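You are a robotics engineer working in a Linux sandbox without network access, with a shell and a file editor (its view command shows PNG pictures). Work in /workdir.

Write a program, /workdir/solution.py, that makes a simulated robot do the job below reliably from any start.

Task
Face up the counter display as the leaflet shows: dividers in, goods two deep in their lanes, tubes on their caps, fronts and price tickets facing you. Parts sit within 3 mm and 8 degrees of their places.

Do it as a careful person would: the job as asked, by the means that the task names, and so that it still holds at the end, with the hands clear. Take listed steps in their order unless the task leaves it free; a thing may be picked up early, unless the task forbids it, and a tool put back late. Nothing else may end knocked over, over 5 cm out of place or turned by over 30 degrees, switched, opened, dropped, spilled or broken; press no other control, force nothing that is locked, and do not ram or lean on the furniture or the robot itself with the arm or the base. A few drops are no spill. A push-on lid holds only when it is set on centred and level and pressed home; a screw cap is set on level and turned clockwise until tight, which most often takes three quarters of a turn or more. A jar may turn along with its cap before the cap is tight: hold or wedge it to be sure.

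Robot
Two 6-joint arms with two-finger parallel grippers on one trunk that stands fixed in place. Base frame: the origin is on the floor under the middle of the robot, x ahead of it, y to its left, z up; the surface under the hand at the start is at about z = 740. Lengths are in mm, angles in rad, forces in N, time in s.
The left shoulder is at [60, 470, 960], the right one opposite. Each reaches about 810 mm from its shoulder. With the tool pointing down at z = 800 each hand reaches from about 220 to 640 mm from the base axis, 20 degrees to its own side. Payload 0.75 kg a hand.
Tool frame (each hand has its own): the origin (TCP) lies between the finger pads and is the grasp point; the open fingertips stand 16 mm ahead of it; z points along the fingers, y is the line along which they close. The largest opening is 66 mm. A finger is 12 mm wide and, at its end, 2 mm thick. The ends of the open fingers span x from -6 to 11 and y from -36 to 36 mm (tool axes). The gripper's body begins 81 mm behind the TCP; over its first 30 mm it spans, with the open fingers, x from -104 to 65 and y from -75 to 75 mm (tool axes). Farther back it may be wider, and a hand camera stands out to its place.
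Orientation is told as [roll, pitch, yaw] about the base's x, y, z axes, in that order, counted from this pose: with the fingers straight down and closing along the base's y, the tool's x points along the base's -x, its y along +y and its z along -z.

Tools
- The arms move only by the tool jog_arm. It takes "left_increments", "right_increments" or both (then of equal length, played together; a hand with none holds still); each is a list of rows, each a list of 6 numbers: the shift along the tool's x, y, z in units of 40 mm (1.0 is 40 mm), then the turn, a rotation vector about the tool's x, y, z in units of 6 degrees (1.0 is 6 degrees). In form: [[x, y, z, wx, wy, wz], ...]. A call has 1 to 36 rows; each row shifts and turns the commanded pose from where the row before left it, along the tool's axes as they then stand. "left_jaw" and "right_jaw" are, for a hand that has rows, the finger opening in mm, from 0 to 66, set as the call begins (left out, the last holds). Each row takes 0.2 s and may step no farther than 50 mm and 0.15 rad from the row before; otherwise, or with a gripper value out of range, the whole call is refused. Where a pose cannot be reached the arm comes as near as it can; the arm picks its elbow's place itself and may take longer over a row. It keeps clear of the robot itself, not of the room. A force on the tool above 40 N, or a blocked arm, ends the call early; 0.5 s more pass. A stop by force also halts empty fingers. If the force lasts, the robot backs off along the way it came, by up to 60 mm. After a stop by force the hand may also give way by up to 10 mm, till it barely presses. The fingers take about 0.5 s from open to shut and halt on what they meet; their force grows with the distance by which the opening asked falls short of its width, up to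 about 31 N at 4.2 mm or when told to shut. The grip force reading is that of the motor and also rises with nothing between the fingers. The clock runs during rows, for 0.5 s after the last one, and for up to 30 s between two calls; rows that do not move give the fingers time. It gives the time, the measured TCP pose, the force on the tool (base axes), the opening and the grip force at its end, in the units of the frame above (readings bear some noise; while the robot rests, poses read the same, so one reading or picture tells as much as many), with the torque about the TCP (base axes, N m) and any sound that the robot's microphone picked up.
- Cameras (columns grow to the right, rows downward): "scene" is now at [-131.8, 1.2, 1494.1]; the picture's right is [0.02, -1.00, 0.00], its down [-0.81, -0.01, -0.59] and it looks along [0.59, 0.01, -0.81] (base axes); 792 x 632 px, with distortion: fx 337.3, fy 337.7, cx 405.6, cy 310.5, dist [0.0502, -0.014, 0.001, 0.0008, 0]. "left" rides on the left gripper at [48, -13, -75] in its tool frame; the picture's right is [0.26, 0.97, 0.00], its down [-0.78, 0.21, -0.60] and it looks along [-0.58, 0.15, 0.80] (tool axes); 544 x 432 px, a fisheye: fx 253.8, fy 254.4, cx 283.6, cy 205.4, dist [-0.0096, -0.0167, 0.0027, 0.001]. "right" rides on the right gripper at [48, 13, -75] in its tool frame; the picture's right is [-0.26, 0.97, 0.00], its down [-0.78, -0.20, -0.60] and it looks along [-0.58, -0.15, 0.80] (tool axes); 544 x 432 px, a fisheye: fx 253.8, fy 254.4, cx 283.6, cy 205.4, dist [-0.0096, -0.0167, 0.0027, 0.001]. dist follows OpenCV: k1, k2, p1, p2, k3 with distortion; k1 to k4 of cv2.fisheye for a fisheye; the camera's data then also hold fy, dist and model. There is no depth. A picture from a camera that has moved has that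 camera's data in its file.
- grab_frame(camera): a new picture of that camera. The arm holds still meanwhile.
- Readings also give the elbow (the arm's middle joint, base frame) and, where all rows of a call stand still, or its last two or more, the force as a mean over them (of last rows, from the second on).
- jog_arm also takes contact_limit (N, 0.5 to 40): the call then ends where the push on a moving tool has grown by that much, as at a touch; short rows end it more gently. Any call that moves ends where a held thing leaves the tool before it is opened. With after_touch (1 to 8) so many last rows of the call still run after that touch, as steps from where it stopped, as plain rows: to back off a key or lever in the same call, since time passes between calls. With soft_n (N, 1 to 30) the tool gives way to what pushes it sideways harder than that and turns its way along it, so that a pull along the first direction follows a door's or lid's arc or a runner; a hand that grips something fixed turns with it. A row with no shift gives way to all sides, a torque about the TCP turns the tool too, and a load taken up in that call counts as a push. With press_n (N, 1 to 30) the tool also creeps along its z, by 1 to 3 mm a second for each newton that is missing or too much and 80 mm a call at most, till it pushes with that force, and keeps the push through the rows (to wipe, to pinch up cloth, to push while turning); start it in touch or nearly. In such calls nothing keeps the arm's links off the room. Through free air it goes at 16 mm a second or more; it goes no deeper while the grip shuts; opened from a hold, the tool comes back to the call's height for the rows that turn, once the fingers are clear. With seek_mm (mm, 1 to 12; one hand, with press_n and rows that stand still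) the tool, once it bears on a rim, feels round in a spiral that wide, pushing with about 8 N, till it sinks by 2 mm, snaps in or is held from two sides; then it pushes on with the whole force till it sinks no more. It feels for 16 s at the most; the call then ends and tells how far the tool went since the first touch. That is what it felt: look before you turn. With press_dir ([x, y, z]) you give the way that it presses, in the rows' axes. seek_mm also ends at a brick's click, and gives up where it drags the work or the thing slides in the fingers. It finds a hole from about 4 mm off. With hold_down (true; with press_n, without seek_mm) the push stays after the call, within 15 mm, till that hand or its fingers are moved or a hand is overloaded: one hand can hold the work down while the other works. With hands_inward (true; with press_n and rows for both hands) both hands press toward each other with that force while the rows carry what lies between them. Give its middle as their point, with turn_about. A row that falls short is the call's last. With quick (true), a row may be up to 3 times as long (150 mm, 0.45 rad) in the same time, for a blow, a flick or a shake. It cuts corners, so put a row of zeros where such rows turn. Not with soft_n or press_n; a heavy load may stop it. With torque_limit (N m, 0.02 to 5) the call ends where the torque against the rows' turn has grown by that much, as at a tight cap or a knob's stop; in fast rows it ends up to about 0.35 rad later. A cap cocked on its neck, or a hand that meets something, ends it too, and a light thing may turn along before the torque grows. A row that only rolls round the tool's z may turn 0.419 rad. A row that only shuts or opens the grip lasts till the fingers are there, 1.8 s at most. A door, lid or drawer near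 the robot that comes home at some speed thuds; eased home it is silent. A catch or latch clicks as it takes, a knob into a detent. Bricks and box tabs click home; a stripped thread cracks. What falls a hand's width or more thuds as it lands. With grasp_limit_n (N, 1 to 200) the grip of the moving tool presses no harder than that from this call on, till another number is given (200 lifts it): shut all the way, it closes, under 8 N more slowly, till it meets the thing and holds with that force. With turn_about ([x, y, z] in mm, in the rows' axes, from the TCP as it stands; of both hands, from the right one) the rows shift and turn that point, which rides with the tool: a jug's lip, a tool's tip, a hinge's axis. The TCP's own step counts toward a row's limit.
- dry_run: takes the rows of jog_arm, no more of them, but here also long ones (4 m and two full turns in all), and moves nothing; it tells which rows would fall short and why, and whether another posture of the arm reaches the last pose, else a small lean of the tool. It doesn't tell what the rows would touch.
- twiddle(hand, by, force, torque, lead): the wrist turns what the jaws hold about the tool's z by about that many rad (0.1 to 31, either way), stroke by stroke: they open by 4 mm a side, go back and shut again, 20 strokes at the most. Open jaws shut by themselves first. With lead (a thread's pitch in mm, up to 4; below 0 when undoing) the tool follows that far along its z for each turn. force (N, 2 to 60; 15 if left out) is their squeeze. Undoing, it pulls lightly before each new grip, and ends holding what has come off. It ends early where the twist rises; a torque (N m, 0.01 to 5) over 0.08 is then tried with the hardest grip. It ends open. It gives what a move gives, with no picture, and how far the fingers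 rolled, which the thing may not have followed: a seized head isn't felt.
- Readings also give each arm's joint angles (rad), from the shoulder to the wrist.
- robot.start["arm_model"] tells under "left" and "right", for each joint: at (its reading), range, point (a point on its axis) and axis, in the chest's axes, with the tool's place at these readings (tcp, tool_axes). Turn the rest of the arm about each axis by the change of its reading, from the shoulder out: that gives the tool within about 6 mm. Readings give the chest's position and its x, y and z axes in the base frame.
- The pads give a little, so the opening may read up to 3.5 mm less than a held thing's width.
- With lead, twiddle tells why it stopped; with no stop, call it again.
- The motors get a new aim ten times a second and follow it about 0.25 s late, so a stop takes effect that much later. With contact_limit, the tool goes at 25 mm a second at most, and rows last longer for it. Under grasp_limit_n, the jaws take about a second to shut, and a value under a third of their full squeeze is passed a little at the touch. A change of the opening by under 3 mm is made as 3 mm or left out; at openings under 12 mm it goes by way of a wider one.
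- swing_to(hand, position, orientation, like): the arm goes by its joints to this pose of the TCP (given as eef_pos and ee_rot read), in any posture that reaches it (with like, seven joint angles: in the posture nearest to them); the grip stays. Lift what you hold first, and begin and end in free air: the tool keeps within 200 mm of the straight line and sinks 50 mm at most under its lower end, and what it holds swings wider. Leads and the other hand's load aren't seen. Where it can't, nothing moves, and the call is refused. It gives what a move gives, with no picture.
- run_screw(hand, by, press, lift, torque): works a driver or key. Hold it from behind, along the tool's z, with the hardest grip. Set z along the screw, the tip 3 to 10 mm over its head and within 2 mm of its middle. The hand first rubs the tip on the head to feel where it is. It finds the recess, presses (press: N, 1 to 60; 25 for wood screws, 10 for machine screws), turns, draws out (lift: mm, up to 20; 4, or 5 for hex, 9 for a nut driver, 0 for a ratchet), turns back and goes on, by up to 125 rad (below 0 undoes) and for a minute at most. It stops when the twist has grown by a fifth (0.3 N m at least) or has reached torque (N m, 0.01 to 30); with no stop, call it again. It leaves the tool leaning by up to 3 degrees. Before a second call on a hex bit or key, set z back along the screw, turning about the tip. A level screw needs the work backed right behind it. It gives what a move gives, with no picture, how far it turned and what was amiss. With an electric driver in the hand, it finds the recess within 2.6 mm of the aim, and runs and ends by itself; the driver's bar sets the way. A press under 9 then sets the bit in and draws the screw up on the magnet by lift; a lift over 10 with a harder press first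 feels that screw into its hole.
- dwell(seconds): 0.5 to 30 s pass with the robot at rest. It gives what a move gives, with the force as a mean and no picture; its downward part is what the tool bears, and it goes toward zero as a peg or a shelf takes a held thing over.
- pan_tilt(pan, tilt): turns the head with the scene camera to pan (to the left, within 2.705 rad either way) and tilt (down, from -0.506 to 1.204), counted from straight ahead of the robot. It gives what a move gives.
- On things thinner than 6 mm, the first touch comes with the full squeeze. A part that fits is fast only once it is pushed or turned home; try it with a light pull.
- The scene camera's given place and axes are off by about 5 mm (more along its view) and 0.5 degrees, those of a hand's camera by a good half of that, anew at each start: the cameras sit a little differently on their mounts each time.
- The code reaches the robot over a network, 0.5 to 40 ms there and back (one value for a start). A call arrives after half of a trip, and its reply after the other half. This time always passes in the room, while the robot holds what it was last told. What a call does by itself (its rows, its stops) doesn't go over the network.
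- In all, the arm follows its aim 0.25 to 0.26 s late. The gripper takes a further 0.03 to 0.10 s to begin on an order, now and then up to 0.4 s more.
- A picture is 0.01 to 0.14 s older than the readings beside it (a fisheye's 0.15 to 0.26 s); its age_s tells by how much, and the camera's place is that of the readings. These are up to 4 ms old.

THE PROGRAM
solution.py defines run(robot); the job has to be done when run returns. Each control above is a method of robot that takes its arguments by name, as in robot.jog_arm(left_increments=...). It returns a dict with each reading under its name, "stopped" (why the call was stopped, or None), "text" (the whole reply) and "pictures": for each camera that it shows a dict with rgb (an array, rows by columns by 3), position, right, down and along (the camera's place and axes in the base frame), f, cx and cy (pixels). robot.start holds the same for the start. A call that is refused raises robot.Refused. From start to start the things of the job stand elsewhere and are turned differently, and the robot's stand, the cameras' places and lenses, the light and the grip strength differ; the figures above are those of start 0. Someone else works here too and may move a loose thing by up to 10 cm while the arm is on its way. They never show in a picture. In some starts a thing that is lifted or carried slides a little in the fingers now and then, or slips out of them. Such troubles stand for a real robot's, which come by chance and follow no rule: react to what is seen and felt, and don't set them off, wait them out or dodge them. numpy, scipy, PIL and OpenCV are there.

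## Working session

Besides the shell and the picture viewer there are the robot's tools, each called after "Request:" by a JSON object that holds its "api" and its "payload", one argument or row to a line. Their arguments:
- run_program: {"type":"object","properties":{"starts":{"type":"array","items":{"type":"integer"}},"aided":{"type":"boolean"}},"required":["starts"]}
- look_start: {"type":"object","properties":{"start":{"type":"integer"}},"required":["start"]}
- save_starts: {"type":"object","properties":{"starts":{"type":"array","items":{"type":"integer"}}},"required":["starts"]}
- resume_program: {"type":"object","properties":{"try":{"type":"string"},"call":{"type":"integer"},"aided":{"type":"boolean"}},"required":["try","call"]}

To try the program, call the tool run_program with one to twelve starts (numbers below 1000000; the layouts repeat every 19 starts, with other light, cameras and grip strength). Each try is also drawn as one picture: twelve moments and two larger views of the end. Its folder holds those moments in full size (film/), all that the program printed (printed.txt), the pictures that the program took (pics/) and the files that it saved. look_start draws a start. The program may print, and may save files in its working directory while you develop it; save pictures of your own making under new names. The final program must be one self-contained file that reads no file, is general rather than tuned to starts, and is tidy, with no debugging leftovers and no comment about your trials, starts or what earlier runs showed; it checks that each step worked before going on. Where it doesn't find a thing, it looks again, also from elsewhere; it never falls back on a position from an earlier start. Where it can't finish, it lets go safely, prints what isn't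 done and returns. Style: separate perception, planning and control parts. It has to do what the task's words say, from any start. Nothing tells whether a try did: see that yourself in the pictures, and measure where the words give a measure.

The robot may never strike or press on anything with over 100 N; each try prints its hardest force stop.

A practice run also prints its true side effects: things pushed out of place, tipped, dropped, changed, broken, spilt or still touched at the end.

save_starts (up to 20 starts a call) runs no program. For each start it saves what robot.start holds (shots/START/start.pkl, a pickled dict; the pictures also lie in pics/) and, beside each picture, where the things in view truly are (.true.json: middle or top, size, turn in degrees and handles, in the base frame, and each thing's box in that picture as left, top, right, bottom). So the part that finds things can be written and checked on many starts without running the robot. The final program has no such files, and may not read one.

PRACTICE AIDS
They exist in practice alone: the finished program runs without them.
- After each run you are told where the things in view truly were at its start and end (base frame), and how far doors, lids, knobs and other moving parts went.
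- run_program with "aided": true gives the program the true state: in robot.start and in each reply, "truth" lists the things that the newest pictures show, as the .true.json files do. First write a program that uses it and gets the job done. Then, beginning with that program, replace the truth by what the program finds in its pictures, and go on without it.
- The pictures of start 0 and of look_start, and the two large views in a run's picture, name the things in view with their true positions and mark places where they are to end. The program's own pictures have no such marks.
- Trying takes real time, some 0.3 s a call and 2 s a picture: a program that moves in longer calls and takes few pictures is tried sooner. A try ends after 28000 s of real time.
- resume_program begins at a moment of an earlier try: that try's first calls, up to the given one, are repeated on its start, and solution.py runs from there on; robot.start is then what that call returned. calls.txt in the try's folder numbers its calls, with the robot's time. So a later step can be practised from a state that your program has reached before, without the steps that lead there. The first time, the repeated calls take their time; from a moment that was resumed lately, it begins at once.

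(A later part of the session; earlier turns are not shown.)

```bash
cd /workdir; cat src/c_vision.py src/e_paths.py src/g_arm.py
```

```text
# ======================================================================
# Perception: cameras and edge tracking
# ======================================================================

OPPONENT = np.array([[1 / 3, 1 / 3, 1 / 3], [1.0, -1.0, 0.0], [0.6, 0.6, -1.2]], np.float32)


class View:
    """A picture with its lens and the pose of its camera."""

    def __init__(self, picture):
        self.rgb = picture["rgb"].astype(np.float32)
        self.fisheye = picture["model"] == "fisheye"
        self.focal = np.array([picture["f"], picture["fy"]])
        self.middle = np.array([picture["cx"], picture["cy"]])
        self.dist = np.array(picture["dist"], float)
        u, _, vt = np.linalg.svd(np.c_[picture["right"], picture["down"], picture["along"]])
        self.pose = pose(u @ vt, picture["position"])
        self.gain = np.ones(3)

    def distort(self, xy):
        k, r2 = self.dist, np.sum(xy * xy, -1, keepdims=True)
        if self.fisheye:
            return xy * (1 + r2 * (k[0] + r2 * (k[1] + r2 * (k[2] + r2 * k[3]))))
        r2 = np.minimum(r2, 3.0)
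        cross = 2 * xy[..., :1] * xy[..., 1:]
        return (xy * (1 + r2 * (k[0] + r2 * (k[1] + r2 * k[4])))
                + cross * k[[2, 3]] + (r2 + 2 * xy * xy) * k[[3, 2]])

    def pixels(self, points, camera=None):
        camera = self.pose if camera is None else camera
        local = (np.asarray(points, float) - camera[:3, 3]) @ camera[:3, :3]
        if self.fisheye:
            r = np.linalg.norm(local[..., :2], axis=-1, keepdims=True) + 1e-9
            xy = local[..., :2] / r * np.arctan2(r, local[..., 2:])
        else:
            xy = local[..., :2] / np.maximum(local[..., 2:], 1.0)
        return self.distort(xy) * self.focal + self.middle

    def rays(self, pixels):
        seen = (np.asarray(pixels, float) - self.middle) / self.focal
        xy = seen.copy()
        for _ in range(6):
            xy += seen - self.distort(xy)
        if self.fisheye:
            r = np.linalg.norm(xy, axis=-1, keepdims=True) + 1e-9
            local = np.concatenate([xy / r * np.sin(r), np.cos(r)], -1)
        else:
            local = unit(np.concatenate([xy, np.ones_like(xy[..., :1])], -1))
        return local @ self.pose[:3, :3].T

    def on_level(self, pixels, z):
        rays, eye = self.rays(pixels), self.pose[:3, 3]
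        return eye + rays * ((z - eye[2]) / np.minimum(rays[..., 2], -1e-3))[..., None]

    def shows(self, pixels, margin=4):
        size = np.array(self.rgb.shape[1::-1]) - 1
        inside = np.all((pixels > margin) & (pixels < size - margin), -1)
        if self.fisheye:
            inside &= np.linalg.norm(pixels - self.middle, axis=-1) < IMAGE_CIRCLE - margin
        return inside

    def sample(self, pixels):
        """Balanced colours at any array of pixel positions."""
        flat = np.asarray(pixels, np.float32).reshape(len(pixels), -1, 2)
        parts = [cv2.remap(self.rgb, flat[i:i + 30000], None, cv2.INTER_LINEAR, borderMode=cv2.BORDER_REPLICATE)
                 for i in range(0, len(flat), 30000)]
        return np.concatenate(parts).reshape(np.shape(pixels)[:-1] + (3,)) * self.gain.astype(np.float32)

    def grid(self, step):
        rows, columns = np.mgrid[step // 2:self.rgb.shape[0]:step, step // 2:self.rgb.shape[1]:step]
        return np.stack([columns, rows], -1).astype(float)


def render(view, bodies, pixels):
    """Depth, expected colour and body index (-1 for none) at a list of pixels."""
    rays, eye = view.rays(pixels), view.pose[:3, 3]
    depth, colour = np.full(len(rays), np.inf), np.tile(WALL_COLOUR, (len(rays), 1))
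    owner = np.full(len(rays), -1)
    for index, body in enumerate(bodies):
        rotation = body.pose[:3, :3]
        found, paint, normal = body.shape.cast((eye - body.pose[:3, 3]) @ rotation, rays @ rotation)
        nearer = found < depth
        light = 0.6 + 0.4 * np.clip(normal[nearer] @ rotation[2], -0.5, 1)
        depth[nearer], colour[nearer], owner[nearer] = found[nearer], paint[nearer] * light[:, None], index
    return depth, colour, owner


def balance(view, bodies):
    """Set the view's colour gains so that its light surfaces look as the models say."""
    pixels = view.grid(16).reshape(-1, 2)
    pixels = pixels[view.shows(pixels)]
    _, expected, owner = render(view, bodies, pixels)
    view.gain = np.ones(3)
    seen = view.sample(pixels) + 1
    light = (owner >= 0) & (expected.min(1) > 150) & (seen.min(1) > 50)
    if light.sum() > 8:
        view.gain = np.median(expected[light] / seen[light], 0)


@dataclass
class Edges:
    """Points on a body's visible edges, with the colour step expected across each."""
    body: Body
    points: np.ndarray
    pixels: np.ndarray
    normals: np.ndarray
    steps: np.ndarray
    found: np.ndarray = None
    weight: np.ndarray = None


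def expected_edges(view, body, bodies, spacing=5.0):
    """Sample the edges of one body that the view should show among all the bodies."""
    eye = transform(inverse(body.pose), view.pose[:3, 3])
    ends = np.vstack([body.shape.marks] + [s.points[s.outline(eye)] for s in body.shape.solids if s.tracked])
    length = np.linalg.norm(np.diff(view.pixels(transform(body.pose, ends)), axis=1)[:, 0], axis=1)
    count = np.diff(np.floor(np.cumsum(np.r_[0, np.minimum(length, 700)]) / spacing)).astype(int)
    edge = np.repeat(np.arange(len(ends)), count)
    part = (np.arange(len(edge)) - np.repeat(np.cumsum(count) - count, count) + 0.5) / count[edge]
    run = ends[edge, 1] - ends[edge, 0]
    points = ends[edge, 0] + run * part[:, None]
    pixels = view.pixels(transform(body.pose, points))
    along = unit(view.pixels(transform(body.pose, points + 0.1 * unit(run))) - pixels)
    normals = along[:, ::-1] * [-1, 1]
    index = np.flatnonzero(view.shows(pixels, 6))
    probes = pixels[index] + np.array([-1.2, 1.2, -0.05, 0.05])[:, None, None] * normals[index]
    depth, colour, _ = render(view, bodies, probes.reshape(-1, 2))
    depth, colour = depth.reshape(4, -1), colour.reshape(4, -1, 3) @ OPPONENT.T
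    distance = np.linalg.norm(points[index] - eye, axis=1)
    steps = colour[1] - colour[0]
    crisp = (np.linalg.norm(colour[3] - colour[2], axis=1) > 8) | (edge[index] < len(body.shape.marks))
    good = (crisp & (depth[2:].max(0) > distance - 0.8) & (depth[:2].min(0) > distance - 25)
            & (np.linalg.norm(steps, axis=1) > 10))
    index = index[good]
    return Edges(body, points[index], pixels[index], normals[index], steps[good])


def edge_response(view, edges, reach, stride=0.5, shift=(0, 0)):
    """Offsets across the edges, and at each the strength of a colour step of the expected kind."""
    gap = max(1, int(round(1 / stride)))
    offsets = np.arange(-int(reach / stride) - gap, int(reach / stride) + gap + 1) * stride
    across = edges.pixels[:, None] + shift + offsets[:, None] * edges.normals[:, None]
    along = edges.normals[:, None, ::-1] * [1, -1]
    profile = sum(view.sample(across + t * along) for t in (-2, -1, 0, 1, 2)) @ OPPONENT.T / 5
    step = profile[:, 2 * gap:] - profile[:, :-2 * gap]
    wanted = np.broadcast_to(edges.steps[:, None], step.shape).copy()
    unsure = np.abs(edges.steps[:, 0]) < 0.5 * np.linalg.norm(edges.steps[:, 1:], axis=1) + 30
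    wanted[unsure, :, 0] = np.sign(step[unsure, :, 0]) * np.maximum(np.abs(wanted[unsure, :, 0]), 20)
    return offsets[gap:-gap], np.maximum(np.sum(step * unit(wanted), -1), 0)


def match_edges(view, edges, reach):
    """Find for each edge point the likeliest colour step within reach."""
    if not len(edges.points):
        edges.found, edges.weight = edges.pixels, np.zeros(0)
        return
    offsets, strength = edge_response(view, edges, reach + 0.5)
    inner = strength[:, 1:-1]
    enough = 0.35 * np.linalg.norm(edges.steps, axis=1, keepdims=True) + 6
    peak = (inner >= strength[:, :-2]) & (inner > strength[:, 2:])
    merit = peak * np.tanh(inner / enough) * np.exp(-0.5 * (offsets[1:-1] / reach) ** 2)
    best, rows = merit.argmax(1) + 1, np.arange(len(merit))
    before, top, after = (strength[rows, best + k] for k in (-1, 0, 1))
    fine = np.clip(0.25 * (after - before) / (2 * top - before - after + 1e-6), -0.25, 0.25)
    edges.found = edges.pixels + (offsets[best] + fine)[:, None] * edges.normals
    edges.weight = (merit.max(1) > 0) * np.clip((top - 4) / enough[:, 0], 0, 1)


def best_shift(view, edge_sets, reach):
    """The shift in the picture that lays the expected edges best on real ones."""
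    shifts = np.stack(np.meshgrid(*[np.arange(-reach, reach + 1, 2.0)] * 2), -1).reshape(-1, 2)
    smooth = cv2.GaussianBlur(view.rgb * view.gain.astype(np.float32), (0, 0), 1.5) @ OPPONENT.T
    slopes = np.dstack([cv2.Sobel(smooth, -1, 1, 0), cv2.Sobel(smooth, -1, 0, 1)]) / 2
    pixels, normals, steps = (np.vstack([getattr(e, k) for e in edge_sets]) for k in ("pixels", "normals", "steps"))
    if not len(pixels):
        return np.zeros(2)
    keep = slice(None, None, 1 + len(pixels) // 300)
    pixels, normals, steps = pixels[keep], normals[keep], steps[keep]
    at = np.clip(np.rint(pixels[:, None] + shifts), 0, np.array(view.rgb.shape[1::-1]) - 1).astype(int)
    filters = (normals[:, :, None] * unit(steps)[:, None, :]).reshape(-1, 6).astype(np.float32)
    strength = np.einsum("nsk,nk->ns", slopes[at[..., 1], at[..., 0]], filters)
    size = np.linalg.norm(steps, axis=1, keepdims=True)
    merit = (np.clip(strength / (0.4 * size + 10), -0.3, 1) * np.minimum(size, 60)).sum(0)
    return shifts[np.argmax(merit * (1 - 0.15 * np.sum(shifts ** 2, 1) / reach ** 2))]


@dataclass
class Fit:
    """What an alignment found: its unknowns, their covariance and how well each body fits."""
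    x: np.ndarray
    covariance: np.ndarray
    support: dict
    count: dict


def align(sightings, place, spread, search=0, reaches=(6, 3, 2), start=None):
    """Fit unknowns x so that the models' edges lie on those of the pictures.

    sightings: (view, bodies to track, all bodies in that view) for each picture.
    place(x) sets the poses of the views and bodies; x has mean zero and the given spread
    (standard deviations, or a covariance). With search, a shift of so many pixels is sought first.
    """
    spread = np.asarray(spread, float)
    prior = np.linalg.inv(np.diag(spread ** 2) if spread.ndim == 1 else spread)
    probe = 1e-3 / np.sqrt(np.diag(prior))
    x = np.zeros(len(prior)) if start is None else np.array(start, float)

    def residuals(values):
        place(values)
        return np.concatenate([np.sum((view.pixels(transform(e.body.pose, e.points)) - e.found) * e.normals, 1)
                               for view, e in sets])

    for reach in ((0,) if search else ()) + tuple(reaches):
        place(x)
        sets = [(view, expected_edges(view, body, bodies)) for view, tracked, bodies in sightings for body in tracked]
        for view, _, _ in sightings:
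            own = [e for v, e in sets if v is view]
            shift = None if reach else best_shift(view, own, search)
            for edges in own:
                if reach:
                    match_edges(view, edges, reach)
                else:
                    edges.found, edges.weight = edges.pixels + shift, np.ones(len(edges.pixels))
        weight = np.concatenate([e.weight for _, e in sets])
        error = residuals(x)
        jacobian = np.stack([(residuals(x + p * d) - error) / p for p, d in zip(probe, np.eye(len(x)))], 1)
        for width in np.array([0.6, 0.45, 0.35, 0.3]) * (reach or 10):
            trust = weight / (1 + (error / width) ** 2) ** 2 / (EDGE_NOISE * max(reach / 2, 1)) ** 2
            information = jacobian.T @ (jacobian * trust[:, None]) + prior
            x = x - np.linalg.solve(information, jacobian.T @ (trust * error) + prior @ x)
            error = residuals(x)
    support, count, first = {}, {}, 0
    for _, edges in sets:
        rows = slice(first, first + len(edges.weight))
        first = rows.stop
        support[edges.body] = support.get(edges.body, 0) + np.sum(weight[rows] * (np.abs(error[rows]) < 1.2))
        count[edges.body] = count.get(edges.body, 0) + len(edges.weight)
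    return Fit(x, np.linalg.inv(information), {b: support[b] / max(count[b], 1) for b in count}, count)


# ======================================================================
# Planning: kinematics and paths
# ======================================================================

UPPER_ARM, FOREARM, WRIST_TO_TOOL = 305.9, 300.0, 199.7
ELBOW_BEND = np.arctan2(60, 300)
JOINT_LOW = np.array([-2.0, -1.6, ELBOW_BEND + 0.22, -3.0, -1.78, -3.0])
JOINT_HIGH = np.array([2.0, 1.15, 2.85, 3.0, 1.9, 3.0])
JOINT_WEIGHT = np.array([1.5, 1.5, 1.0, 0.4, 0.6, 0.35])
ARM_RADII = np.array([45, 45, 45, 45, 38, 36, 36, 38, 42, 42, 42, 36])


class Kinematics:
    """One arm's geometry. Every method takes single joint vectors or stacks of them."""

    def __init__(self, hand):
        self.hand, self.side = hand, SIDES[hand]
        self.shoulder = np.array([60.0, -470.0 * self.side, 960.0])

    def links(self, q):
        """The elbow, the wrist, the tool pose and the six joint axes."""
        q = np.asarray(q, float)
        waist = turn_z(self.side * q[..., 0])
        elbow = self.shoulder + (waist @ turn_y(q[..., 1] + ELBOW_BEND))[..., 2] * UPPER_ARM
        forearm = waist @ turn_y(q[..., 1] + q[..., 2]) @ turn_z(self.side * q[..., 3])
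        wrist = elbow + forearm[..., 2] * FOREARM
        tool = forearm @ turn_y(q[..., 4]) @ turn_z(self.side * q[..., 5])
        axes = np.stack([self.side * waist[..., 2], waist[..., 1], waist[..., 1],
                         self.side * forearm[..., 2], forearm[..., 1], self.side * tool[..., 2]], -2)
        return elbow, wrist, pose(tool, wrist + tool[..., 2] * WRIST_TO_TOOL), axes

    def tool(self, q):
        return self.links(q)[2]

    def jacobian(self, q, point=None):
        """Shift of a point on the tool, and turn of the tool, for each joint (6 x 6)."""
        elbow, wrist, tool, axes = self.links(q)
        origins = np.array([self.shoulder, self.shoulder, elbow, wrist, wrist, wrist])
        return np.vstack([np.cross(axes, (tool[:3, 3] if point is None else point) - origins).T, axes.T])

    def torques(self, q, payload=0.0):
        """What the arm's weight and a payload in kg put on each joint, in N m."""
        elbow, wrist, tool, _ = self.links(q)
        masses = [(0.8, 0.3 * self.shoulder + 0.7 * elbow, 2), (0.74, 0.43 * elbow + 0.57 * wrist, 3),
                  (0.96, wrist + 85 * tool[:3, 2], 6), (payload, tool[:3, 3], 6)]
        return sum(-9.81e-3 * kg * self.jacobian(q, at)[2] * (np.arange(6) < joints) for kg, at, joints in masses)

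    def solve(self, poses):
        """Joint angles for tool poses, one set for each way of bending the wrist; NaN beyond reach."""
        reach = poses[..., :3, 3] - poses[..., :3, 2] * WRIST_TO_TOOL - self.shoulder
        cosine = (np.sum(reach ** 2, -1) - UPPER_ARM ** 2 - FOREARM ** 2) / (2 * UPPER_ARM * FOREARM)
        bend = np.arccos(np.clip(cosine, -1, 1))
        azimuth = np.arctan2(reach[..., 1], reach[..., 0])
        lean = (np.arctan2(np.hypot(reach[..., 0], reach[..., 1]), reach[..., 2])
                - np.arctan2(FOREARM * np.sin(bend), UPPER_ARM + FOREARM * np.cos(bend)))
        w = np.swapaxes(turn_z(azimuth) @ turn_y(lean + bend), -1, -2) @ poses[..., :3, :3]
        q = np.stack([np.stack([self.side * azimuth, lean - ELBOW_BEND, bend + ELBOW_BEND,
                                self.side * np.arctan2(way * w[..., 1, 2], way * w[..., 0, 2]),
                                way * np.arccos(np.clip(w[..., 2, 2], -1, 1)),
                                self.side * np.arctan2(way * w[..., 2, 1], -way * w[..., 2, 0])], -1)
                      for way in (1, -1)], -2)
        return np.where(np.abs(cosine)[..., None, None] < 1, q, np.nan)

    @staticmethod
    def slack(q):
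        """The distance from the nearest joint limit; negative if beyond it or out of reach."""
        return np.nan_to_num(np.minimum(q - JOINT_LOW, JOINT_HIGH - q).min(-1), nan=-1.0)

    def track(self, poses, q):
        """Joint angles along a row of poses, going on from q; None if the arm cannot follow."""
        path = []
        for options in self.solve(np.asarray(poses)):
            jump = np.abs(options - q).max(1)
            if not np.min(jump) < 0.7 or self.slack(options[np.argmin(jump)]) < 0:
                return None
            q = options[np.argmin(jump)]
            path.append(q)

    def line(self, q, goal, step=8.0):
        """Joint angles along the straight way of the tool from posture q to a goal pose."""
        start = self.tool(q)
        way = difference(goal, start)
        count = 1 + int(max(np.linalg.norm(way[:3]), 200 * np.linalg.norm(way[3:])) / step)
        return self.track(between(start, goal, count), q)


@dataclass
class Mover:
    """An arm, its finger gap and what it holds, among obstacles."""
    arm: Kinematics
    bodies: list
    gap: float = WIDE_OPEN
    load: Cloud = None
    in_hand: np.ndarray = None

    def clearance(self, q, limit=30.0):
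        """The least room that arm, hand and load have in each of a stack of postures, up to a limit."""
        elbow, wrist, tool, _ = self.arm.links(np.atleast_2d(q))
        shoulder = self.arm.shoulder
        balls = np.stack([shoulder + (elbow - shoulder) * t for t in (0.4, 0.6, 0.8, 1)]
                         + [elbow + (wrist - elbow) * t for t in (0.15, 0.3, 0.45, 0.6, 0.75, 0.88, 1)]
                         + [wrist + 40 * tool[:, :3, 2]], 1)
        least = np.full(len(tool), float(limit))
        for body in self.bodies:
            hull = body.shape.hull
            local = transform(inverse(body.pose), balls)
            at, ball = np.nonzero(np.linalg.norm(local - hull.centre, axis=-1) < hull.radius + ARM_RADII + limit)
            if len(at):
                np.minimum.at(least, at, hull.distance(local[at, ball]) - ARM_RADII[ball])
        parts = [(hand_cloud(self.arm.hand, round(self.gap)), tool)]
        if self.load is not None:
            parts.append((self.load, tool @ self.in_hand))
        for cloud, poses in parts:
            least = np.minimum(least, cloud.clearance(poses, self.bodies + [ROBOT_BASE], limit))
            apart = np.linalg.norm(transform(poses, cloud.centres)[:, :, None] - balls[:, None, :6], axis=-1)
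            least = np.minimum(least, (apart - cloud.radii[:, None] - ARM_RADII[:6]).min((1, 2)) + 15)
        return least

    def tilt(self, q):
        return tilt_of(self.arm.tool(q) @ self.in_hand) if self.load is not None else np.zeros(len(q))

    def passable(self, a, b, room, tilt):
        """Whether the straight way between two postures keeps so much room; less will do near its ends."""
        count = 3 + int(np.abs(b - a) @ [35, 35, 25, 12, 18, 9])
        part = np.linspace(0, 1, count)
        way = a + part[:, None] * (b - a)
        if self.tilt(way).max() > tilt:
            return False
        ends = self.clearance(way[[0, -1]], room) - 2
        needed = np.minimum(room - 2, np.minimum(ends[0] + 40 * part, ends[1] + 40 * (1 - part)))
        return all(np.all(self.clearance(way[k::4], room) >= needed[k::4]) for k in (2, 0, 1, 3) if k < count)

    def waypoints(self, a, b, count, rng):
        """Random postures above the table with the tool turned much as at either end."""
        ends = self.arm.tool(np.array([a, b]))
        mix = rng.random((count, 1))
        places = ends[0, :3, 3] * mix + ends[1, :3, 3] * (1 - mix) + rng.normal(0, 1, (count, 3)) * [90, 90, 0]
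        places[:, 2] = rng.uniform(ends[:, 2, 3].min(), 1220, count)
        scale = rng.choice([0.2, 0.8, 2.0], count)
        turns = turn_z(rng.normal(0, scale)) @ turn_y(rng.normal(0, 0.15, count)) @ turn_x(rng.normal(0, 0.15, count))
        q = self.arm.solve(pose(turns @ ends[rng.integers(2, size=count), :3, :3], places)).reshape(-1, 6)
        raised = np.array([a, b])[rng.integers(2, size=count // 5)]
        raised[:, 1:3] += rng.normal((-0.3, 0.1), 0.2, (len(raised), 2))
        q = np.vstack([q, raised])
        return q[self.arm.slack(q) > 0.03]

    def route(self, a, b, rng):
        """Postures to pass on the way from a to b, ending with b; None if none is found."""
        level = self.tilt(np.array([a, b])).max()
        for count, room, tilt in ((0, 28, 0.4), (100, 28, 0.4), (250, 22, 0.7), (400, 14, 1.2)):
            nodes = np.array([a, b])
            if count:
                more = self.waypoints(a, b, count, rng)
                nodes = np.vstack([nodes, more[(self.clearance(more, room) >= room) & (self.tilt(more) < level + tilt)]])
            cost = np.linalg.norm((nodes[:, None] - nodes) * JOINT_WEIGHT, axis=-1)
            cost, passed = cost + 0.15 * cost ** 2 + 0.3, set()
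            for _ in range(1 + count // 2):
                total, before = dijkstra(cost, indices=0, return_predecessors=True)
                if np.isinf(total[1]):
                    break
                chain = [1]
                while chain[0]:
                    chain.insert(0, before[chain[0]])
                for i, j in zip(chain, chain[1:]):
                    if (i, j) not in passed and not self.passable(nodes[i], nodes[j], room, level + tilt):
                        cost[i, j] = cost[j, i] = np.inf
                        break
                    passed.add((i, j))
                else:
                    return nodes[chain[1:]]
        return None


# ======================================================================
# Control: one arm
# ======================================================================

SAG_PER_TORQUE = np.array([0.0, 3.1, 1.0, 0.0, 0.0, 0.0]) * 1e-3
PLAY = np.array([3.5, 4.0, 4.0, 4.0, 4.5, 4.0]) * 1e-3
PLAY_PER_TORQUE = np.array([0.0, 2.0, 1.5, 0.0, 0.0, 0.0]) * 1e-3
SAG_PER_LOAD = np.array([0.0, 10.0, 8.0, 10.0, 10.0, 0.0]) * 1e-3


class Trouble(Exception):
    """A step did not work as planned."""


class Arm:
    """Moves one arm so that its joint readings follow a path, leading them by their sag and friction."""

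    def __init__(self, robot, hand):
        self.robot, self.hand = robot, hand
        self.model = Kinematics(hand)
        self.payload = 0.0
        self.drift = np.zeros(6)
        self.read(robot.start)
        self.aim = self.q

    def read(self, reply):
        self.reply = reply
        turned = Rotation.from_euler("xyz", reply[f"{self.hand}_ee_rot"]).as_matrix()
        self.reading = pose(turned @ TOOL_DOWN, reply[f"{self.hand}_eef_pos"])
        self.gap = float(reply[f"{self.hand}_finger_gap"])
        q = np.delete(np.array(reply[f"{self.hand}_joint angles"], float), 2)
        weight = np.array([1, 1, 1, 120, 120, 120])[:, None]
        slope = self.model.jacobian(q) * weight
        miss = difference(self.reading, self.model.tool(q)) * weight[:, 0]
        self.q = q + np.linalg.solve(slope.T @ slope + 3000 * np.eye(6), slope.T @ miss)

    def lag(self, q):
        """Where the joints rest relative to their aim: the middle of their play, and half its width."""
        own, loaded = self.model.torques(q), self.model.torques(q, self.payload)
        return (SAG_PER_TORQUE * own + SAG_PER_LOAD * (loaded - own) + self.drift,
                PLAY + PLAY_PER_TORQUE * np.abs(loaded))

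    def lead(self, path):
        """Aims that draw the joints along a path, and the way each joint goes last."""
        aims, way, last = [], np.zeros(6), self.q.copy()
        for q in path:
            moves = np.abs(q - last) > 6e-4
            way[moves], last[moves] = np.sign(q - last)[moves], q[moves]
            middle, play = self.lag(q)
            aims.append(q - middle + way * play)
        return aims, way

    def jog(self, aims, **options):
        """Send joint aims as rows of tool increments."""
        rows = []
        for aim in aims:
            count = 1
            while True:
                poses = self.model.tool(np.linspace(self.aim, aim, count + 1))
                steps = inverse(poses[:-1]) @ poses[1:]
                steps = np.c_[steps[:, :3, 3], turn_vector(steps[:, :3, :3])]
                if np.all(np.linalg.norm(steps.reshape(-1, 2, 3), axis=2) < (48, 0.145)):
                    break
                count += 1
            rows += (steps / np.repeat([40, 6 * DEG], 3)).tolist()
            self.aim = aim
        for first in range(0, len(rows), 36):
            self.read(self.robot.jog_arm(**{f"{self.hand}_increments": rows[first:first + 36]}, **options))
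            self.check()

    def swing(self, aim):
        goal = self.model.tool(aim)
        try:
            self.read(self.robot.swing_to(
                hand=self.hand, position=goal[:3, 3].tolist(), like=np.insert(aim, 2, 0).tolist(),
                orientation=Rotation.from_matrix(goal[:3, :3] @ TOOL_DOWN).as_euler("xyz").tolist()))
        except self.robot.Refused as refusal:
            raise Trouble(f"the {self.hand} arm cannot go there: {refusal}") from None
        self.aim = aim
        self.check()

    def check(self):
        reason = self.reply["stopped"]
        if reason:
            self.aim = self.q
            raise Trouble(f"the {self.hand} arm was stopped: {reason}")

    def follow(self, path, learn=True):
        """Pass through postures, one a row, and come to rest in the middle of the joints' play."""
        aims, way = self.lead(path)
        first = self.q + aims[0] - path[0]
        middle, _ = self.lag(path[-1])
        self.jog([first] + aims + [aims[-1], path[-1] - middle])
        if learn:
            self.drift += 0.6 * np.abs(way) * np.clip(self.q - path[-1], -0.02, 0.02)

    def travel(self, postures):
        """Go straight from posture to posture; a stretch with the wrist near straight is swung."""
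        for goal in postures:
            start = self.q
            way = np.linspace(start, goal, 20)
            if np.abs(way[:, 4]).min() < 0.2:
                count = 1 + int(np.abs((goal - start) * JOINT_WEIGHT).max() / 0.5)
                for q in np.linspace(start, goal, count + 1)[1:]:
                    self.swing(self.lead([q])[0][0])
                continue
            tools = self.model.tool(way)
            steps = inverse(tools[:-1]) @ tools[1:]
            count = 2 + int(max(np.linalg.norm(steps[:, :3, 3], axis=1).sum() / 35,
                                np.linalg.norm(turn_vector(steps[:, :3, :3]), axis=1).sum() / 0.11,
                                np.abs(goal - start).max() / 0.15))
            part = np.arange(1, count + 1) / count
            self.follow(start + (part - np.sin(2 * np.pi * part) / 20)[:, None] * (goal - start))

    def set_jaw(self, gap, **options):
        self.jog([self.aim] * 3, **{f"{self.hand}_jaw": float(gap)}, **options)
```

```bash
cd /workdir/dev; cat bx.sh rec.py fake.py lib.py e4.py err1.py; cat ../v/truth.txt | head -60
```

```text
#!/bin/bash
cd /workdir; cat src/[a-g]_*.py dev/rec.py "${@/#/dev/}" > solution.py


class Recorder:
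    def __init__(self, robot):
        self._r, self.log, self.start, self.Refused = robot, [], robot.start, robot.Refused
        self.notes = []
    def __getattr__(self, name):
        f = getattr(self._r, name)
        def call(**kw):
            e = dict(name=name, kw=kw); self.log.append(e)
            try: e['reply'] = f(**kw)
            except self.Refused as x:
                e['refused'] = str(x); print('REFUSED', name, x); raise
            if e['reply'].get('stopped'): print('STOPPED', len(self.log), name, e['reply']['stopped'])
            return e['reply']
        return call
    def note(self, **kw):
        self.notes.append(dict(call=len(self.log), **kw))
    def save(self):
        import pickle
        pickle.dump(dict(start=self.start, log=self.log, notes=self.notes), open('log.pkl', 'wb'))
np.set_printoptions(precision=2, suppress=True, linewidth=170)
import sys, pickle, json, time, numpy as np
sys.path.insert(0,'/workdir'); import solution as S
from scipy.spatial.transform import Rotation
class Fake:
    class Refused(Exception): pass
    def __init__(s, st):
        s.start=pickle.load(open(f'/workdir/shots/{st}/start.pkl','rb')); tr={}
        for c in ('scene','left','right'):
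            for t in json.load(open(f'/workdir/shots/{st}/pics/000_{c}.true.json'))['things']: tr[(t['name'],*t['centre'])]=t
        s.start['truth']=s.truth=list(tr.values()); s.K={h:S.Kinematics(h) for h in S.SIDES}
        s.q={h:np.delete(np.array(s.start[h+'_joint angles']),2) for h in S.SIDES}; s.n=0; s.t=0; s.gap={h:66. for h in S.SIDES}
    def reply(s):
        s.n+=1; r={'stopped':None,'truth':s.truth,'t':s.t}
        for h in s.q:
            T=s.K[h].tool(s.q[h]); r[h+'_eef_pos']=T[:3,3]; r[h+'_ee_rot']=Rotation.from_matrix(T[:3,:3]@S.TOOL_DOWN).as_euler('xyz'); r[h+'_joint angles']=np.insert(s.q[h],2,0); r[h+'_finger_gap']=s.gap[h]
        return r
    def swing_to(s,hand,position,orientation,like): s.q[hand]=np.delete(np.array(like),2); s.t+=1.5; return s.reply()
    def grab_frame(s,camera): return s.reply()
    def jog_arm(s,**kw):
        for h in s.q:
            s.gap[h]=kw.get(h+'_jaw',s.gap[h])
            for row in kw.get(h+'_increments',[]):
                row=np.array(row); T=s.K[h].tool(s.q[h])@S.pose(S.turn(row[3:]*6*S.DEG),row[:3]*40); o=s.K[h].solve(T); s.q[h]=o[np.argmin(np.abs(o-s.q[h]).max(1))]; s.t+=.2
        s.t+=.5
        return s.reply()
if __name__=='__main__':
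    S.SAG_PER_TORQUE*=0; t=time.time(); f=Fake(int(sys.argv[1])); S.run(f); print(f.n,'calls',f.t,'s sim',time.time()-t,'s')
import glob, pickle, json, time, os
for _f in sorted(glob.glob('/workdir/src/*.py')): exec(compile(open(_f).read(), _f, 'exec'))
np.set_printoptions(precision=2, suppress=True, linewidth=170)
def load(run):
    return pickle.load(open(glob.glob(f'/workdir/runs/{run:03d}_*')[0]+'/log.pkl','rb')) if isinstance(run,int) else pickle.load(open(run+'/log.pkl','rb'))
def tile(ims,name,n=3):
    ims=list(ims)
    while len(ims)%n: ims.append(np.zeros_like(ims[0]))
    cv2.imwrite('/workdir/v/'+name,np.vstack([np.hstack(ims[i:i+n]) for i in range(0,len(ims),n)]))
def overlay(view,sets,scale=2):
    im=cv2.resize(np.clip(view.rgb[:,:,::-1]*view.gain[::-1],0,255).astype(np.uint8),None,fx=scale,fy=scale,interpolation=cv2.INTER_CUBIC)
    for e in sets:
        px=view.pixels(transform(e.body.pose,e.points))
        for i,p in enumerate(px):
            c=(0,255,255)
            if e.found is not None:
                r=abs((p-e.found[i])@e.normals[i]); c=(0,220,0) if r<1 and e.weight[i]>.3 else (0,0,255) if e.weight[i]>.3 else (255,0,255)
            cv2.circle(im,tuple(np.rint(((p+.5)*scale-.5)*8).astype(int)),8,c,-1,cv2.LINE_AA,3)
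    return im
def show(view,tracked,bodies,scale=2,reach=2):
    sets=[expected_edges(view,b,bodies) for b in tracked]
    for e in sets: match_edges(view,e,reach)
    return overlay(view,sets,scale)
def read_pose(r,h): return pose(Rotation.from_euler('xyz',r[h+'_ee_rot']).as_matrix()@TOOL_DOWN,r[h+'_eef_pos'])
def upright(view,at,fov=60,size=(260,400),im=None):
    eye=view.pose[:3,3]; z=unit(np.array(at)-eye); x=unit(np.cross(z,UP)); y=np.cross(z,x); f=size[1]/2/np.tan(fov*DEG/2)
    u,v=np.meshgrid(np.arange(size[0])-size[0]/2,np.arange(size[1])-size[1]/2)
    px=view.pixels(eye+u[...,None]*x+v[...,None]*y+f*z)
    return np.clip(view.sample(px)[:,:,::-1],0,255).astype(np.uint8).copy()
fm=lambda v,k=1:' '.join('%6.1f'%(x*k) for x in v)


def camera_mount(hand):
    s = -SIDES[hand]
    z = unit([-0.578, 0.151*s, 0.802]); x = unit([0.256*s, 0.967, 0]); x = unit(x - z*(x@z))
    return pose(np.c_[x, np.cross(z, x), z], [48, -13*s, -75])
def truth_bodies(truth):
    B = [Body(Shape([block(*[(-s/2, s/2) for s in t['size']])]), standing(*t['centre'], t['yaw']*DEG)) for t in truth if t['name'] != 'leaflet']
    b = [t for t in truth if t['name'] == 'blue price ticket'][0]['centre']; x0, y0 = b[0], b[1]-42.5
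    D = Shape([block((72,234),(-167,167),(0,46)), block((228,234),(-167,167),(0,100)), block((108,234),(163,167),(0,75)), block((108,234),(-167,-163),(0,75)), block((-14,14),(-172,172),(0,16))])
    B += [Body(D, standing(x0, y0, 740)), Body(Shape([block((-128,620),(-650,650),(-40,0))]), standing(x0, y0, 740)), Body(Shape([block((460,700),(-650,650),(0,400))]), standing(x0, y0, 740))]
    for t in truth:
        if t['name'] == 'leaflet':
            pts = [(x, y, z) for x in (-210, 210) for y, z in ((-97, 0), (97, 0), (60, 265), (70, 265))]
            B.append(Body(Shape([Solid(pts)]), standing(*t['centre'][:2], 740, t['yaw']*DEG)))
    return B, x0, y0
def view_postures(arm, mover, at, dist, az, el, room=25):
    out = []
    along = np.array([np.cos(az)*np.cos(el), np.sin(az)*np.cos(el), -np.sin(el)])
    for roll in np.arange(0, 360, 20)*DEG:
        x = unit(np.cross(along, UP)); C = pose(np.c_[x, np.cross(along, x), along] @ turn_z(roll) @ turn_x(-0.2), at - dist*along)
        for q in arm.model.solve(C @ inverse(camera_mount(arm.hand))):
            if arm.model.slack(q) > 0.1 and abs(q[4]) > 0.3: out.append(q)
    if not out: return []
    out = np.array(out); out = out[mover.clearance(out) >= room]
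    return sorted(out, key=lambda q: np.linalg.norm((q-arm.q)*JOINT_WEIGHT))
PARK = np.array([-0.6, -0.6, 1.9, 0, 1.5, 0])
def run(robot):
    robot = Recorder(robot); rng = np.random.default_rng(0)
    try:
        truth = list(robot.start['truth']); arms = {h: Arm(robot, h) for h in SIDES}
        bodies, x0, y0 = truth_bodies(truth)
        def go(a, q):
            r = Mover(a.model, bodies).route(a.q, q, rng)
            if r is None: print('no route'); return False
            for g in r:
                q0 = a.q; a.travel([g]); robot.note(kind='move', hand=a.hand, q0=q0, goal=g, q=a.q, drift=a.drift.copy())
                print(a.hand, 'err', (a.q-g)*1000, 'drift', a.drift*1000, 'dir', np.sign(g-q0).astype(int), 'mm', a.reading[:3,3]-a.model.tool(g)[:3,3])
            return True
        for a in arms.values():
            a.swing(a.q + [0, -0.03, 0, 0, 0, 0]); go(a, PARK)
        r = robot.grab_frame(camera='scene'); truth = r['truth']; print(len(truth), [t['name'] for t in truth])
        bodies, x0, y0 = truth_bodies(truth)
        def shoot(a, at, dist, az, el, tag, room=25):
            for q in view_postures(a, Mover(a.model, bodies), np.array(at, float), dist, az*DEG, el*DEG, room)[:3]:
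                if go(a, q):
                    robot.grab_frame(camera=a.hand); robot.note(kind='pic', hand=a.hand, tag=tag, q=a.q, reading=a.reading); return True
            return False
        for h, a in arms.items():
            for t in truth:
                if 'ticket' in t['name'] or t['name'] == 'leaflet' or (t['centre'][1] > y0) != (h == 'left'): continue
                n = 0
                for k in range(8):
                    az = t['yaw'] + 45*k; d = 165 if 'divider' in t['name'] else 200
                    if 'tube' not in t['name'] and k % 2 == 0 and k > 2: continue
                    for el in ((15, 30, 45) if k % 2 == 0 else (45, 60)):
                        if shoot(a, t['centre'], d, az, el, t): n += 1; break
                print(t['name'], n)
            s = -SIDES[h]
            for at, d, az, el in (((82, 40*s, 30), 140, 0, 75), ((82, 100*s, 30), 140, -60*s, 60), ((82, 100*s, 30), 150, -30*s, 35), ((130, 80*s, 30), 150, 0, 70), ((190, 80*s, 30), 165, -20*s, 55), ((0, 60*s, 30), 150, 0, 40), ((0, 100*s, 30), 150, -70*s, 55)):
                print('tray', shoot(a, np.array(at)+[x0, y0, 740], d, az, el, 'tray', 18))
            go(a, PARK)
    finally:
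        robot.save()
exec(open('lib.py').read())
SH={'orange tube':tube_shape(67,190,(330,155,55),(100,120,95),(95,125,98),(310,295,260)),'navy tube':tube_shape(70,200,(65,82,135),(190,135,110),(240,175,150),(280,277,268)),'white tube':tube_shape(66,170,(270,274,258),(120,93,72),(122,175,110),(240,260,222)),'green serum box':box_shape(),'lane divider':divider_shape()}
for n,c in zip(('orange','blue','white','green'),[(290,140,65),(60,80,190),(250,250,240),(85,160,95)]): SH[n+' price ticket']=ticket_shape(c)
def mount_fix(pic,tool):
    v=View(pic); C0=inverse(tool)@v.pose; b=Body(hand_shape(66),np.eye(4)); v.gain=np.ones(3)*190/np.percentile(v.rgb,85)
    def place(x): v.pose=nudged(C0,x)
    f=align([(v,[b],[b])],place,[2,2,2,.003,.003,.003],reaches=(14,10,6,4,3,2))
    return inverse(C0)@v.pose
def world(start):
    tr={}
    for c in ('scene','left','right'):
        for t in json.load(open(f'/workdir/shots/{start}/pics/000_{c}.true.json'))['things']: tr[(t['name'],*t['centre'])]=t
    tr=[t for t in tr.values() if t['name'] in SH]
    B=[Body(SH[t['name']],standing(*t['centre'][:2],744 if 'ticket' in t['name'] else 740,(t['yaw']+90)*DEG)) for t in tr]
    b=[t for t in tr if t['name']=='blue price ticket'][0]['centre']; O=standing(b[0],50*round((b[1]-42.5)/50),740)
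    for x in B:
        if x.pose[2,3]>742: x.pose[1,3]=O[1,3]+min(RACK_Y,key=lambda y:abs(x.pose[1,3]-O[1,3]-y))
    return B+[Body(DISPLAY,O)],Body(TABLE,O)
if __name__=='__main__':
  out=[]; ims=[]
  def do(start,recs,d):
    B,tb=world(start); fix={h:mount_fix(d['pictures'][h],read_pose(d,h)) for h in SIDES}
    print('fix',[fix[h][:3,3] for h in SIDES])
    for h,pic,r,tag in recs:
        v=View(pic); tool=read_pose(r,h); C0=v.pose@fix[h]; mount=inverse(tool)@C0; hand=Body(hand_shape(66),tool)
        def place(x): hand.pose=nudged(tool,x); v.pose=hand.pose@mount
        place(np.zeros(6)); al=B+[tb,hand]; balance(v,al); t=time.time()
        near=[b for b in B if np.linalg.norm(transform(b.pose,b.shape.centre)-v.pose[:3,3])<450]
        f=align([(v,near,al)],place,[8,8,8,.03,.03,.03],search=24,reaches=(8,6,4,3,2,2))
        sup=sum(f.support[b]*f.count[b] for b in near)/sum(f.count.values()); q=np.delete(np.array(r[h+'_joint angles']),2)
        print(start,h[0],tag,'%.2f'%sup,sum(f.count.values()),fm(f.x[:3]),'|',fm(f.x[3:],57.3),'| m',fm(mount[:3,3]),fm(turn_vector(mount[:3,:3]),57.3),'%.1fs'%(time.time()-t))
        out.append(dict(start=start,h=h,q=q,x=f.x,cov=f.covariance,sup=sup,tool=tool,mount=mount,tag=tag,force=r[h+'_force']))
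        if tag in (16,24,53,62,84,108,130,143,171): ims.append(show(v,near,al,1))
  L=load(6); do(2,[(n['hand'],L['log'][n['call']-1]['reply']['pictures'][n['hand']],L['log'][n['call']-2]['reply'],n['call']) for n in L['notes'] if n['kind']=='pic'],L['start'])
  pickle.dump(out,open('err1.pkl','wb')); tile(ims,'a.png',3)
--- 0
   blue price ticket [408.0, -8.0, 770.0] [70.0, 5.0, 52.0] -90.0 0 
   green price ticket [408.0, -93.0, 770.0] [70.0, 5.0, 52.0] -90.0 0 
   green serum box [591.0, -327.0, 807.0] [50.0, 44.0, 135.0] -168.0 0 
   green serum box [612.0, 288.0, 807.0] [50.0, 44.0, 135.0] 22.0 0 
   lane divider [328.0, -76.0, 767.0] [16.0, 110.0, 55.0] 135.0 0 
   lane divider [340.0, 142.0, 767.0] [16.0, 110.0, 55.0] -6.0 0 
   lane divider [402.0, -354.0, 767.0] [16.0, 110.0, 55.0] -23.0 0 
   navy tube [384.0, 434.0, 840.0] [70.0, 47.0, 200.0] -134.0 0 
   navy tube [506.0, -303.0, 840.0] [70.0, 47.0, 200.0] -92.0 0 
   orange price ticket [408.0, -178.0, 770.0] [70.0, 5.0, 52.0] -90.0 0 
   orange tube [466.0, 238.0, 835.0] [67.0, 47.0, 190.0] 28.0 0 
   orange tube [606.0, -459.0, 835.0] [67.0, 47.0, 190.0] -111.0 0 
   white price ticket [408.0, 77.0, 770.0] [70.0, 5.0, 52.0] -90.0 0 
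   white tube [346.0, 316.0, 825.0] [66.0, 47.0, 170.0] -166.0 0 
   white tube [499.0, -456.0, 825.0] [66.0, 47.0, 170.0] 97.0 0 
--- 1
   blue price ticket [408.0, 43.0, 770.0] [70.0, 5.0, 52.0] -90.0 0 
   green price ticket [408.0, -42.0, 770.0] [70.0, 5.0, 52.0] -90.0 0 
   green serum box [350.0, 395.0, 807.0] [50.0, 44.0, 135.0] 176.0 0 
   green serum box [681.0, -467.0, 807.0] [50.0, 44.0, 135.0] 57.0 0 
   lane divider [330.0, 83.0, 767.0] [16.0, 110.0, 55.0] 26.0 0 
   lane divider [346.0, -231.0, 767.0] [16.0, 110.0, 55.0] 100.0 0 
   lane divider [450.0, -35.0, 767.0] [16.0, 110.0, 55.0] 174.0 0 
   navy tube [447.0, 462.0, 840.0] [70.0, 47.0, 200.0] 155.0 0 
   navy tube [520.0, -287.0, 840.0] [70.0, 47.0, 200.0] -144.0 0 
   orange price ticket [408.0, -127.0, 770.0] [70.0, 5.0, 52.0] -90.0 0 
   orange tube [614.0, 401.0, 835.0] [67.0, 47.0, 190.0] 157.0 0 
   orange tube [713.0, -161.0, 835.0] [67.0, 47.0, 190.0] 104.0 0 
   white price ticket [408.0, 128.0, 770.0] [70.0, 5.0, 52.0] -90.0 0 
   white tube [337.0, -67.0, 825.0] [66.0, 47.0, 170.0] -136.0 0 
   white tube [432.0, 263.0, 825.0] [66.0, 47.0, 170.0] -160.0 0 
--- 2
   blue price ticket [358.0, -107.0, 770.0] [70.0, 5.0, 52.0] -90.0 0 
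   green price ticket [358.0, -192.0, 770.0] [70.0, 5.0, 52.0] -90.0 0 
   green serum box [465.0, -403.0, 807.0] [50.0, 44.0, 135.0] -104.0 0 
   green serum box [671.0, 195.0, 807.0] [50.0, 44.0, 135.0] -48.0 0 
   lane divider [307.0, -414.0, 767.0] [16.0, 110.0, 55.0] 69.0 0 
   lane divider [401.0, -83.0, 767.0] [16.0, 110.0, 55.0] -160.0 0 
   lane divider [436.0, 228.0, 767.0] [16.0, 110.0, 55.0] -149.0 0 
   navy tube [311.0, 129.0, 840.0] [70.0, 47.0, 200.0] -23.0 0 
   navy tube [586.0, -344.0, 840.0] [70.0, 47.0, 200.0] -131.0 0 
   orange price ticket [358.0, -277.0, 770.0] [70.0, 5.0, 52.0] -90.0 0 
   orange tube [423.0, -591.0, 835.0] [67.0, 47.0, 190.0] 34.0 0 
   orange tube [488.0, 102.0, 835.0] [67.0, 47.0, 190.0] -68.0 0 
   white price ticket [358.0, -22.0, 770.0] [70.0, 5.0, 52.0] -90.0 0 
   white tube [413.0, 346.0, 825.0] [66.0, 47.0, 170.0] 69.0 0 
   white tube [551.0, -432.0, 825.0] [66.0, 47.0, 170.0] -8.0 0 
--- 3
   blue price ticket [358.0, 143.0, 770.0] [70.0, 5.0, 52.0] -90.0 0 
   green price ticket [358.0, 58.0, 770.0] [70.0, 5.0, 52.0] -90.0 0 
   green serum box [426.0, -256.0, 807.0] [50.0, 44.0, 135.0] -117.0 0 
   green serum box [451.0, 503.0, 807.0] [50.0, 44.0, 135.0] -103.0 0 
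   lane divider [300.0, 331.0, 767.0] [16.0, 110.0, 55.0] 133.0 0 
   lane divider [327.0, -159.0, 767.0] [16.0, 110.0, 55.0] 15.0 0 
   lane divider [398.0, 132.0, 767.0] [16.0, 110.0, 55.0] 0.0 0 
   navy tube [402.0, 321.0, 840.0] [70.0, 47.0, 200.0] -87.0 0 
   navy tube [546.0, -304.0, 840.0] [70.0, 47.0, 200.0] 123.0 0 
   orange price ticket [358.0, -27.0, 770.0] [70.0, 5.0, 52.0] -90.0 0 
   orange tube [289.0, 432.0, 835.0] [67.0, 47.0, 190.0] -45.0 0 
```

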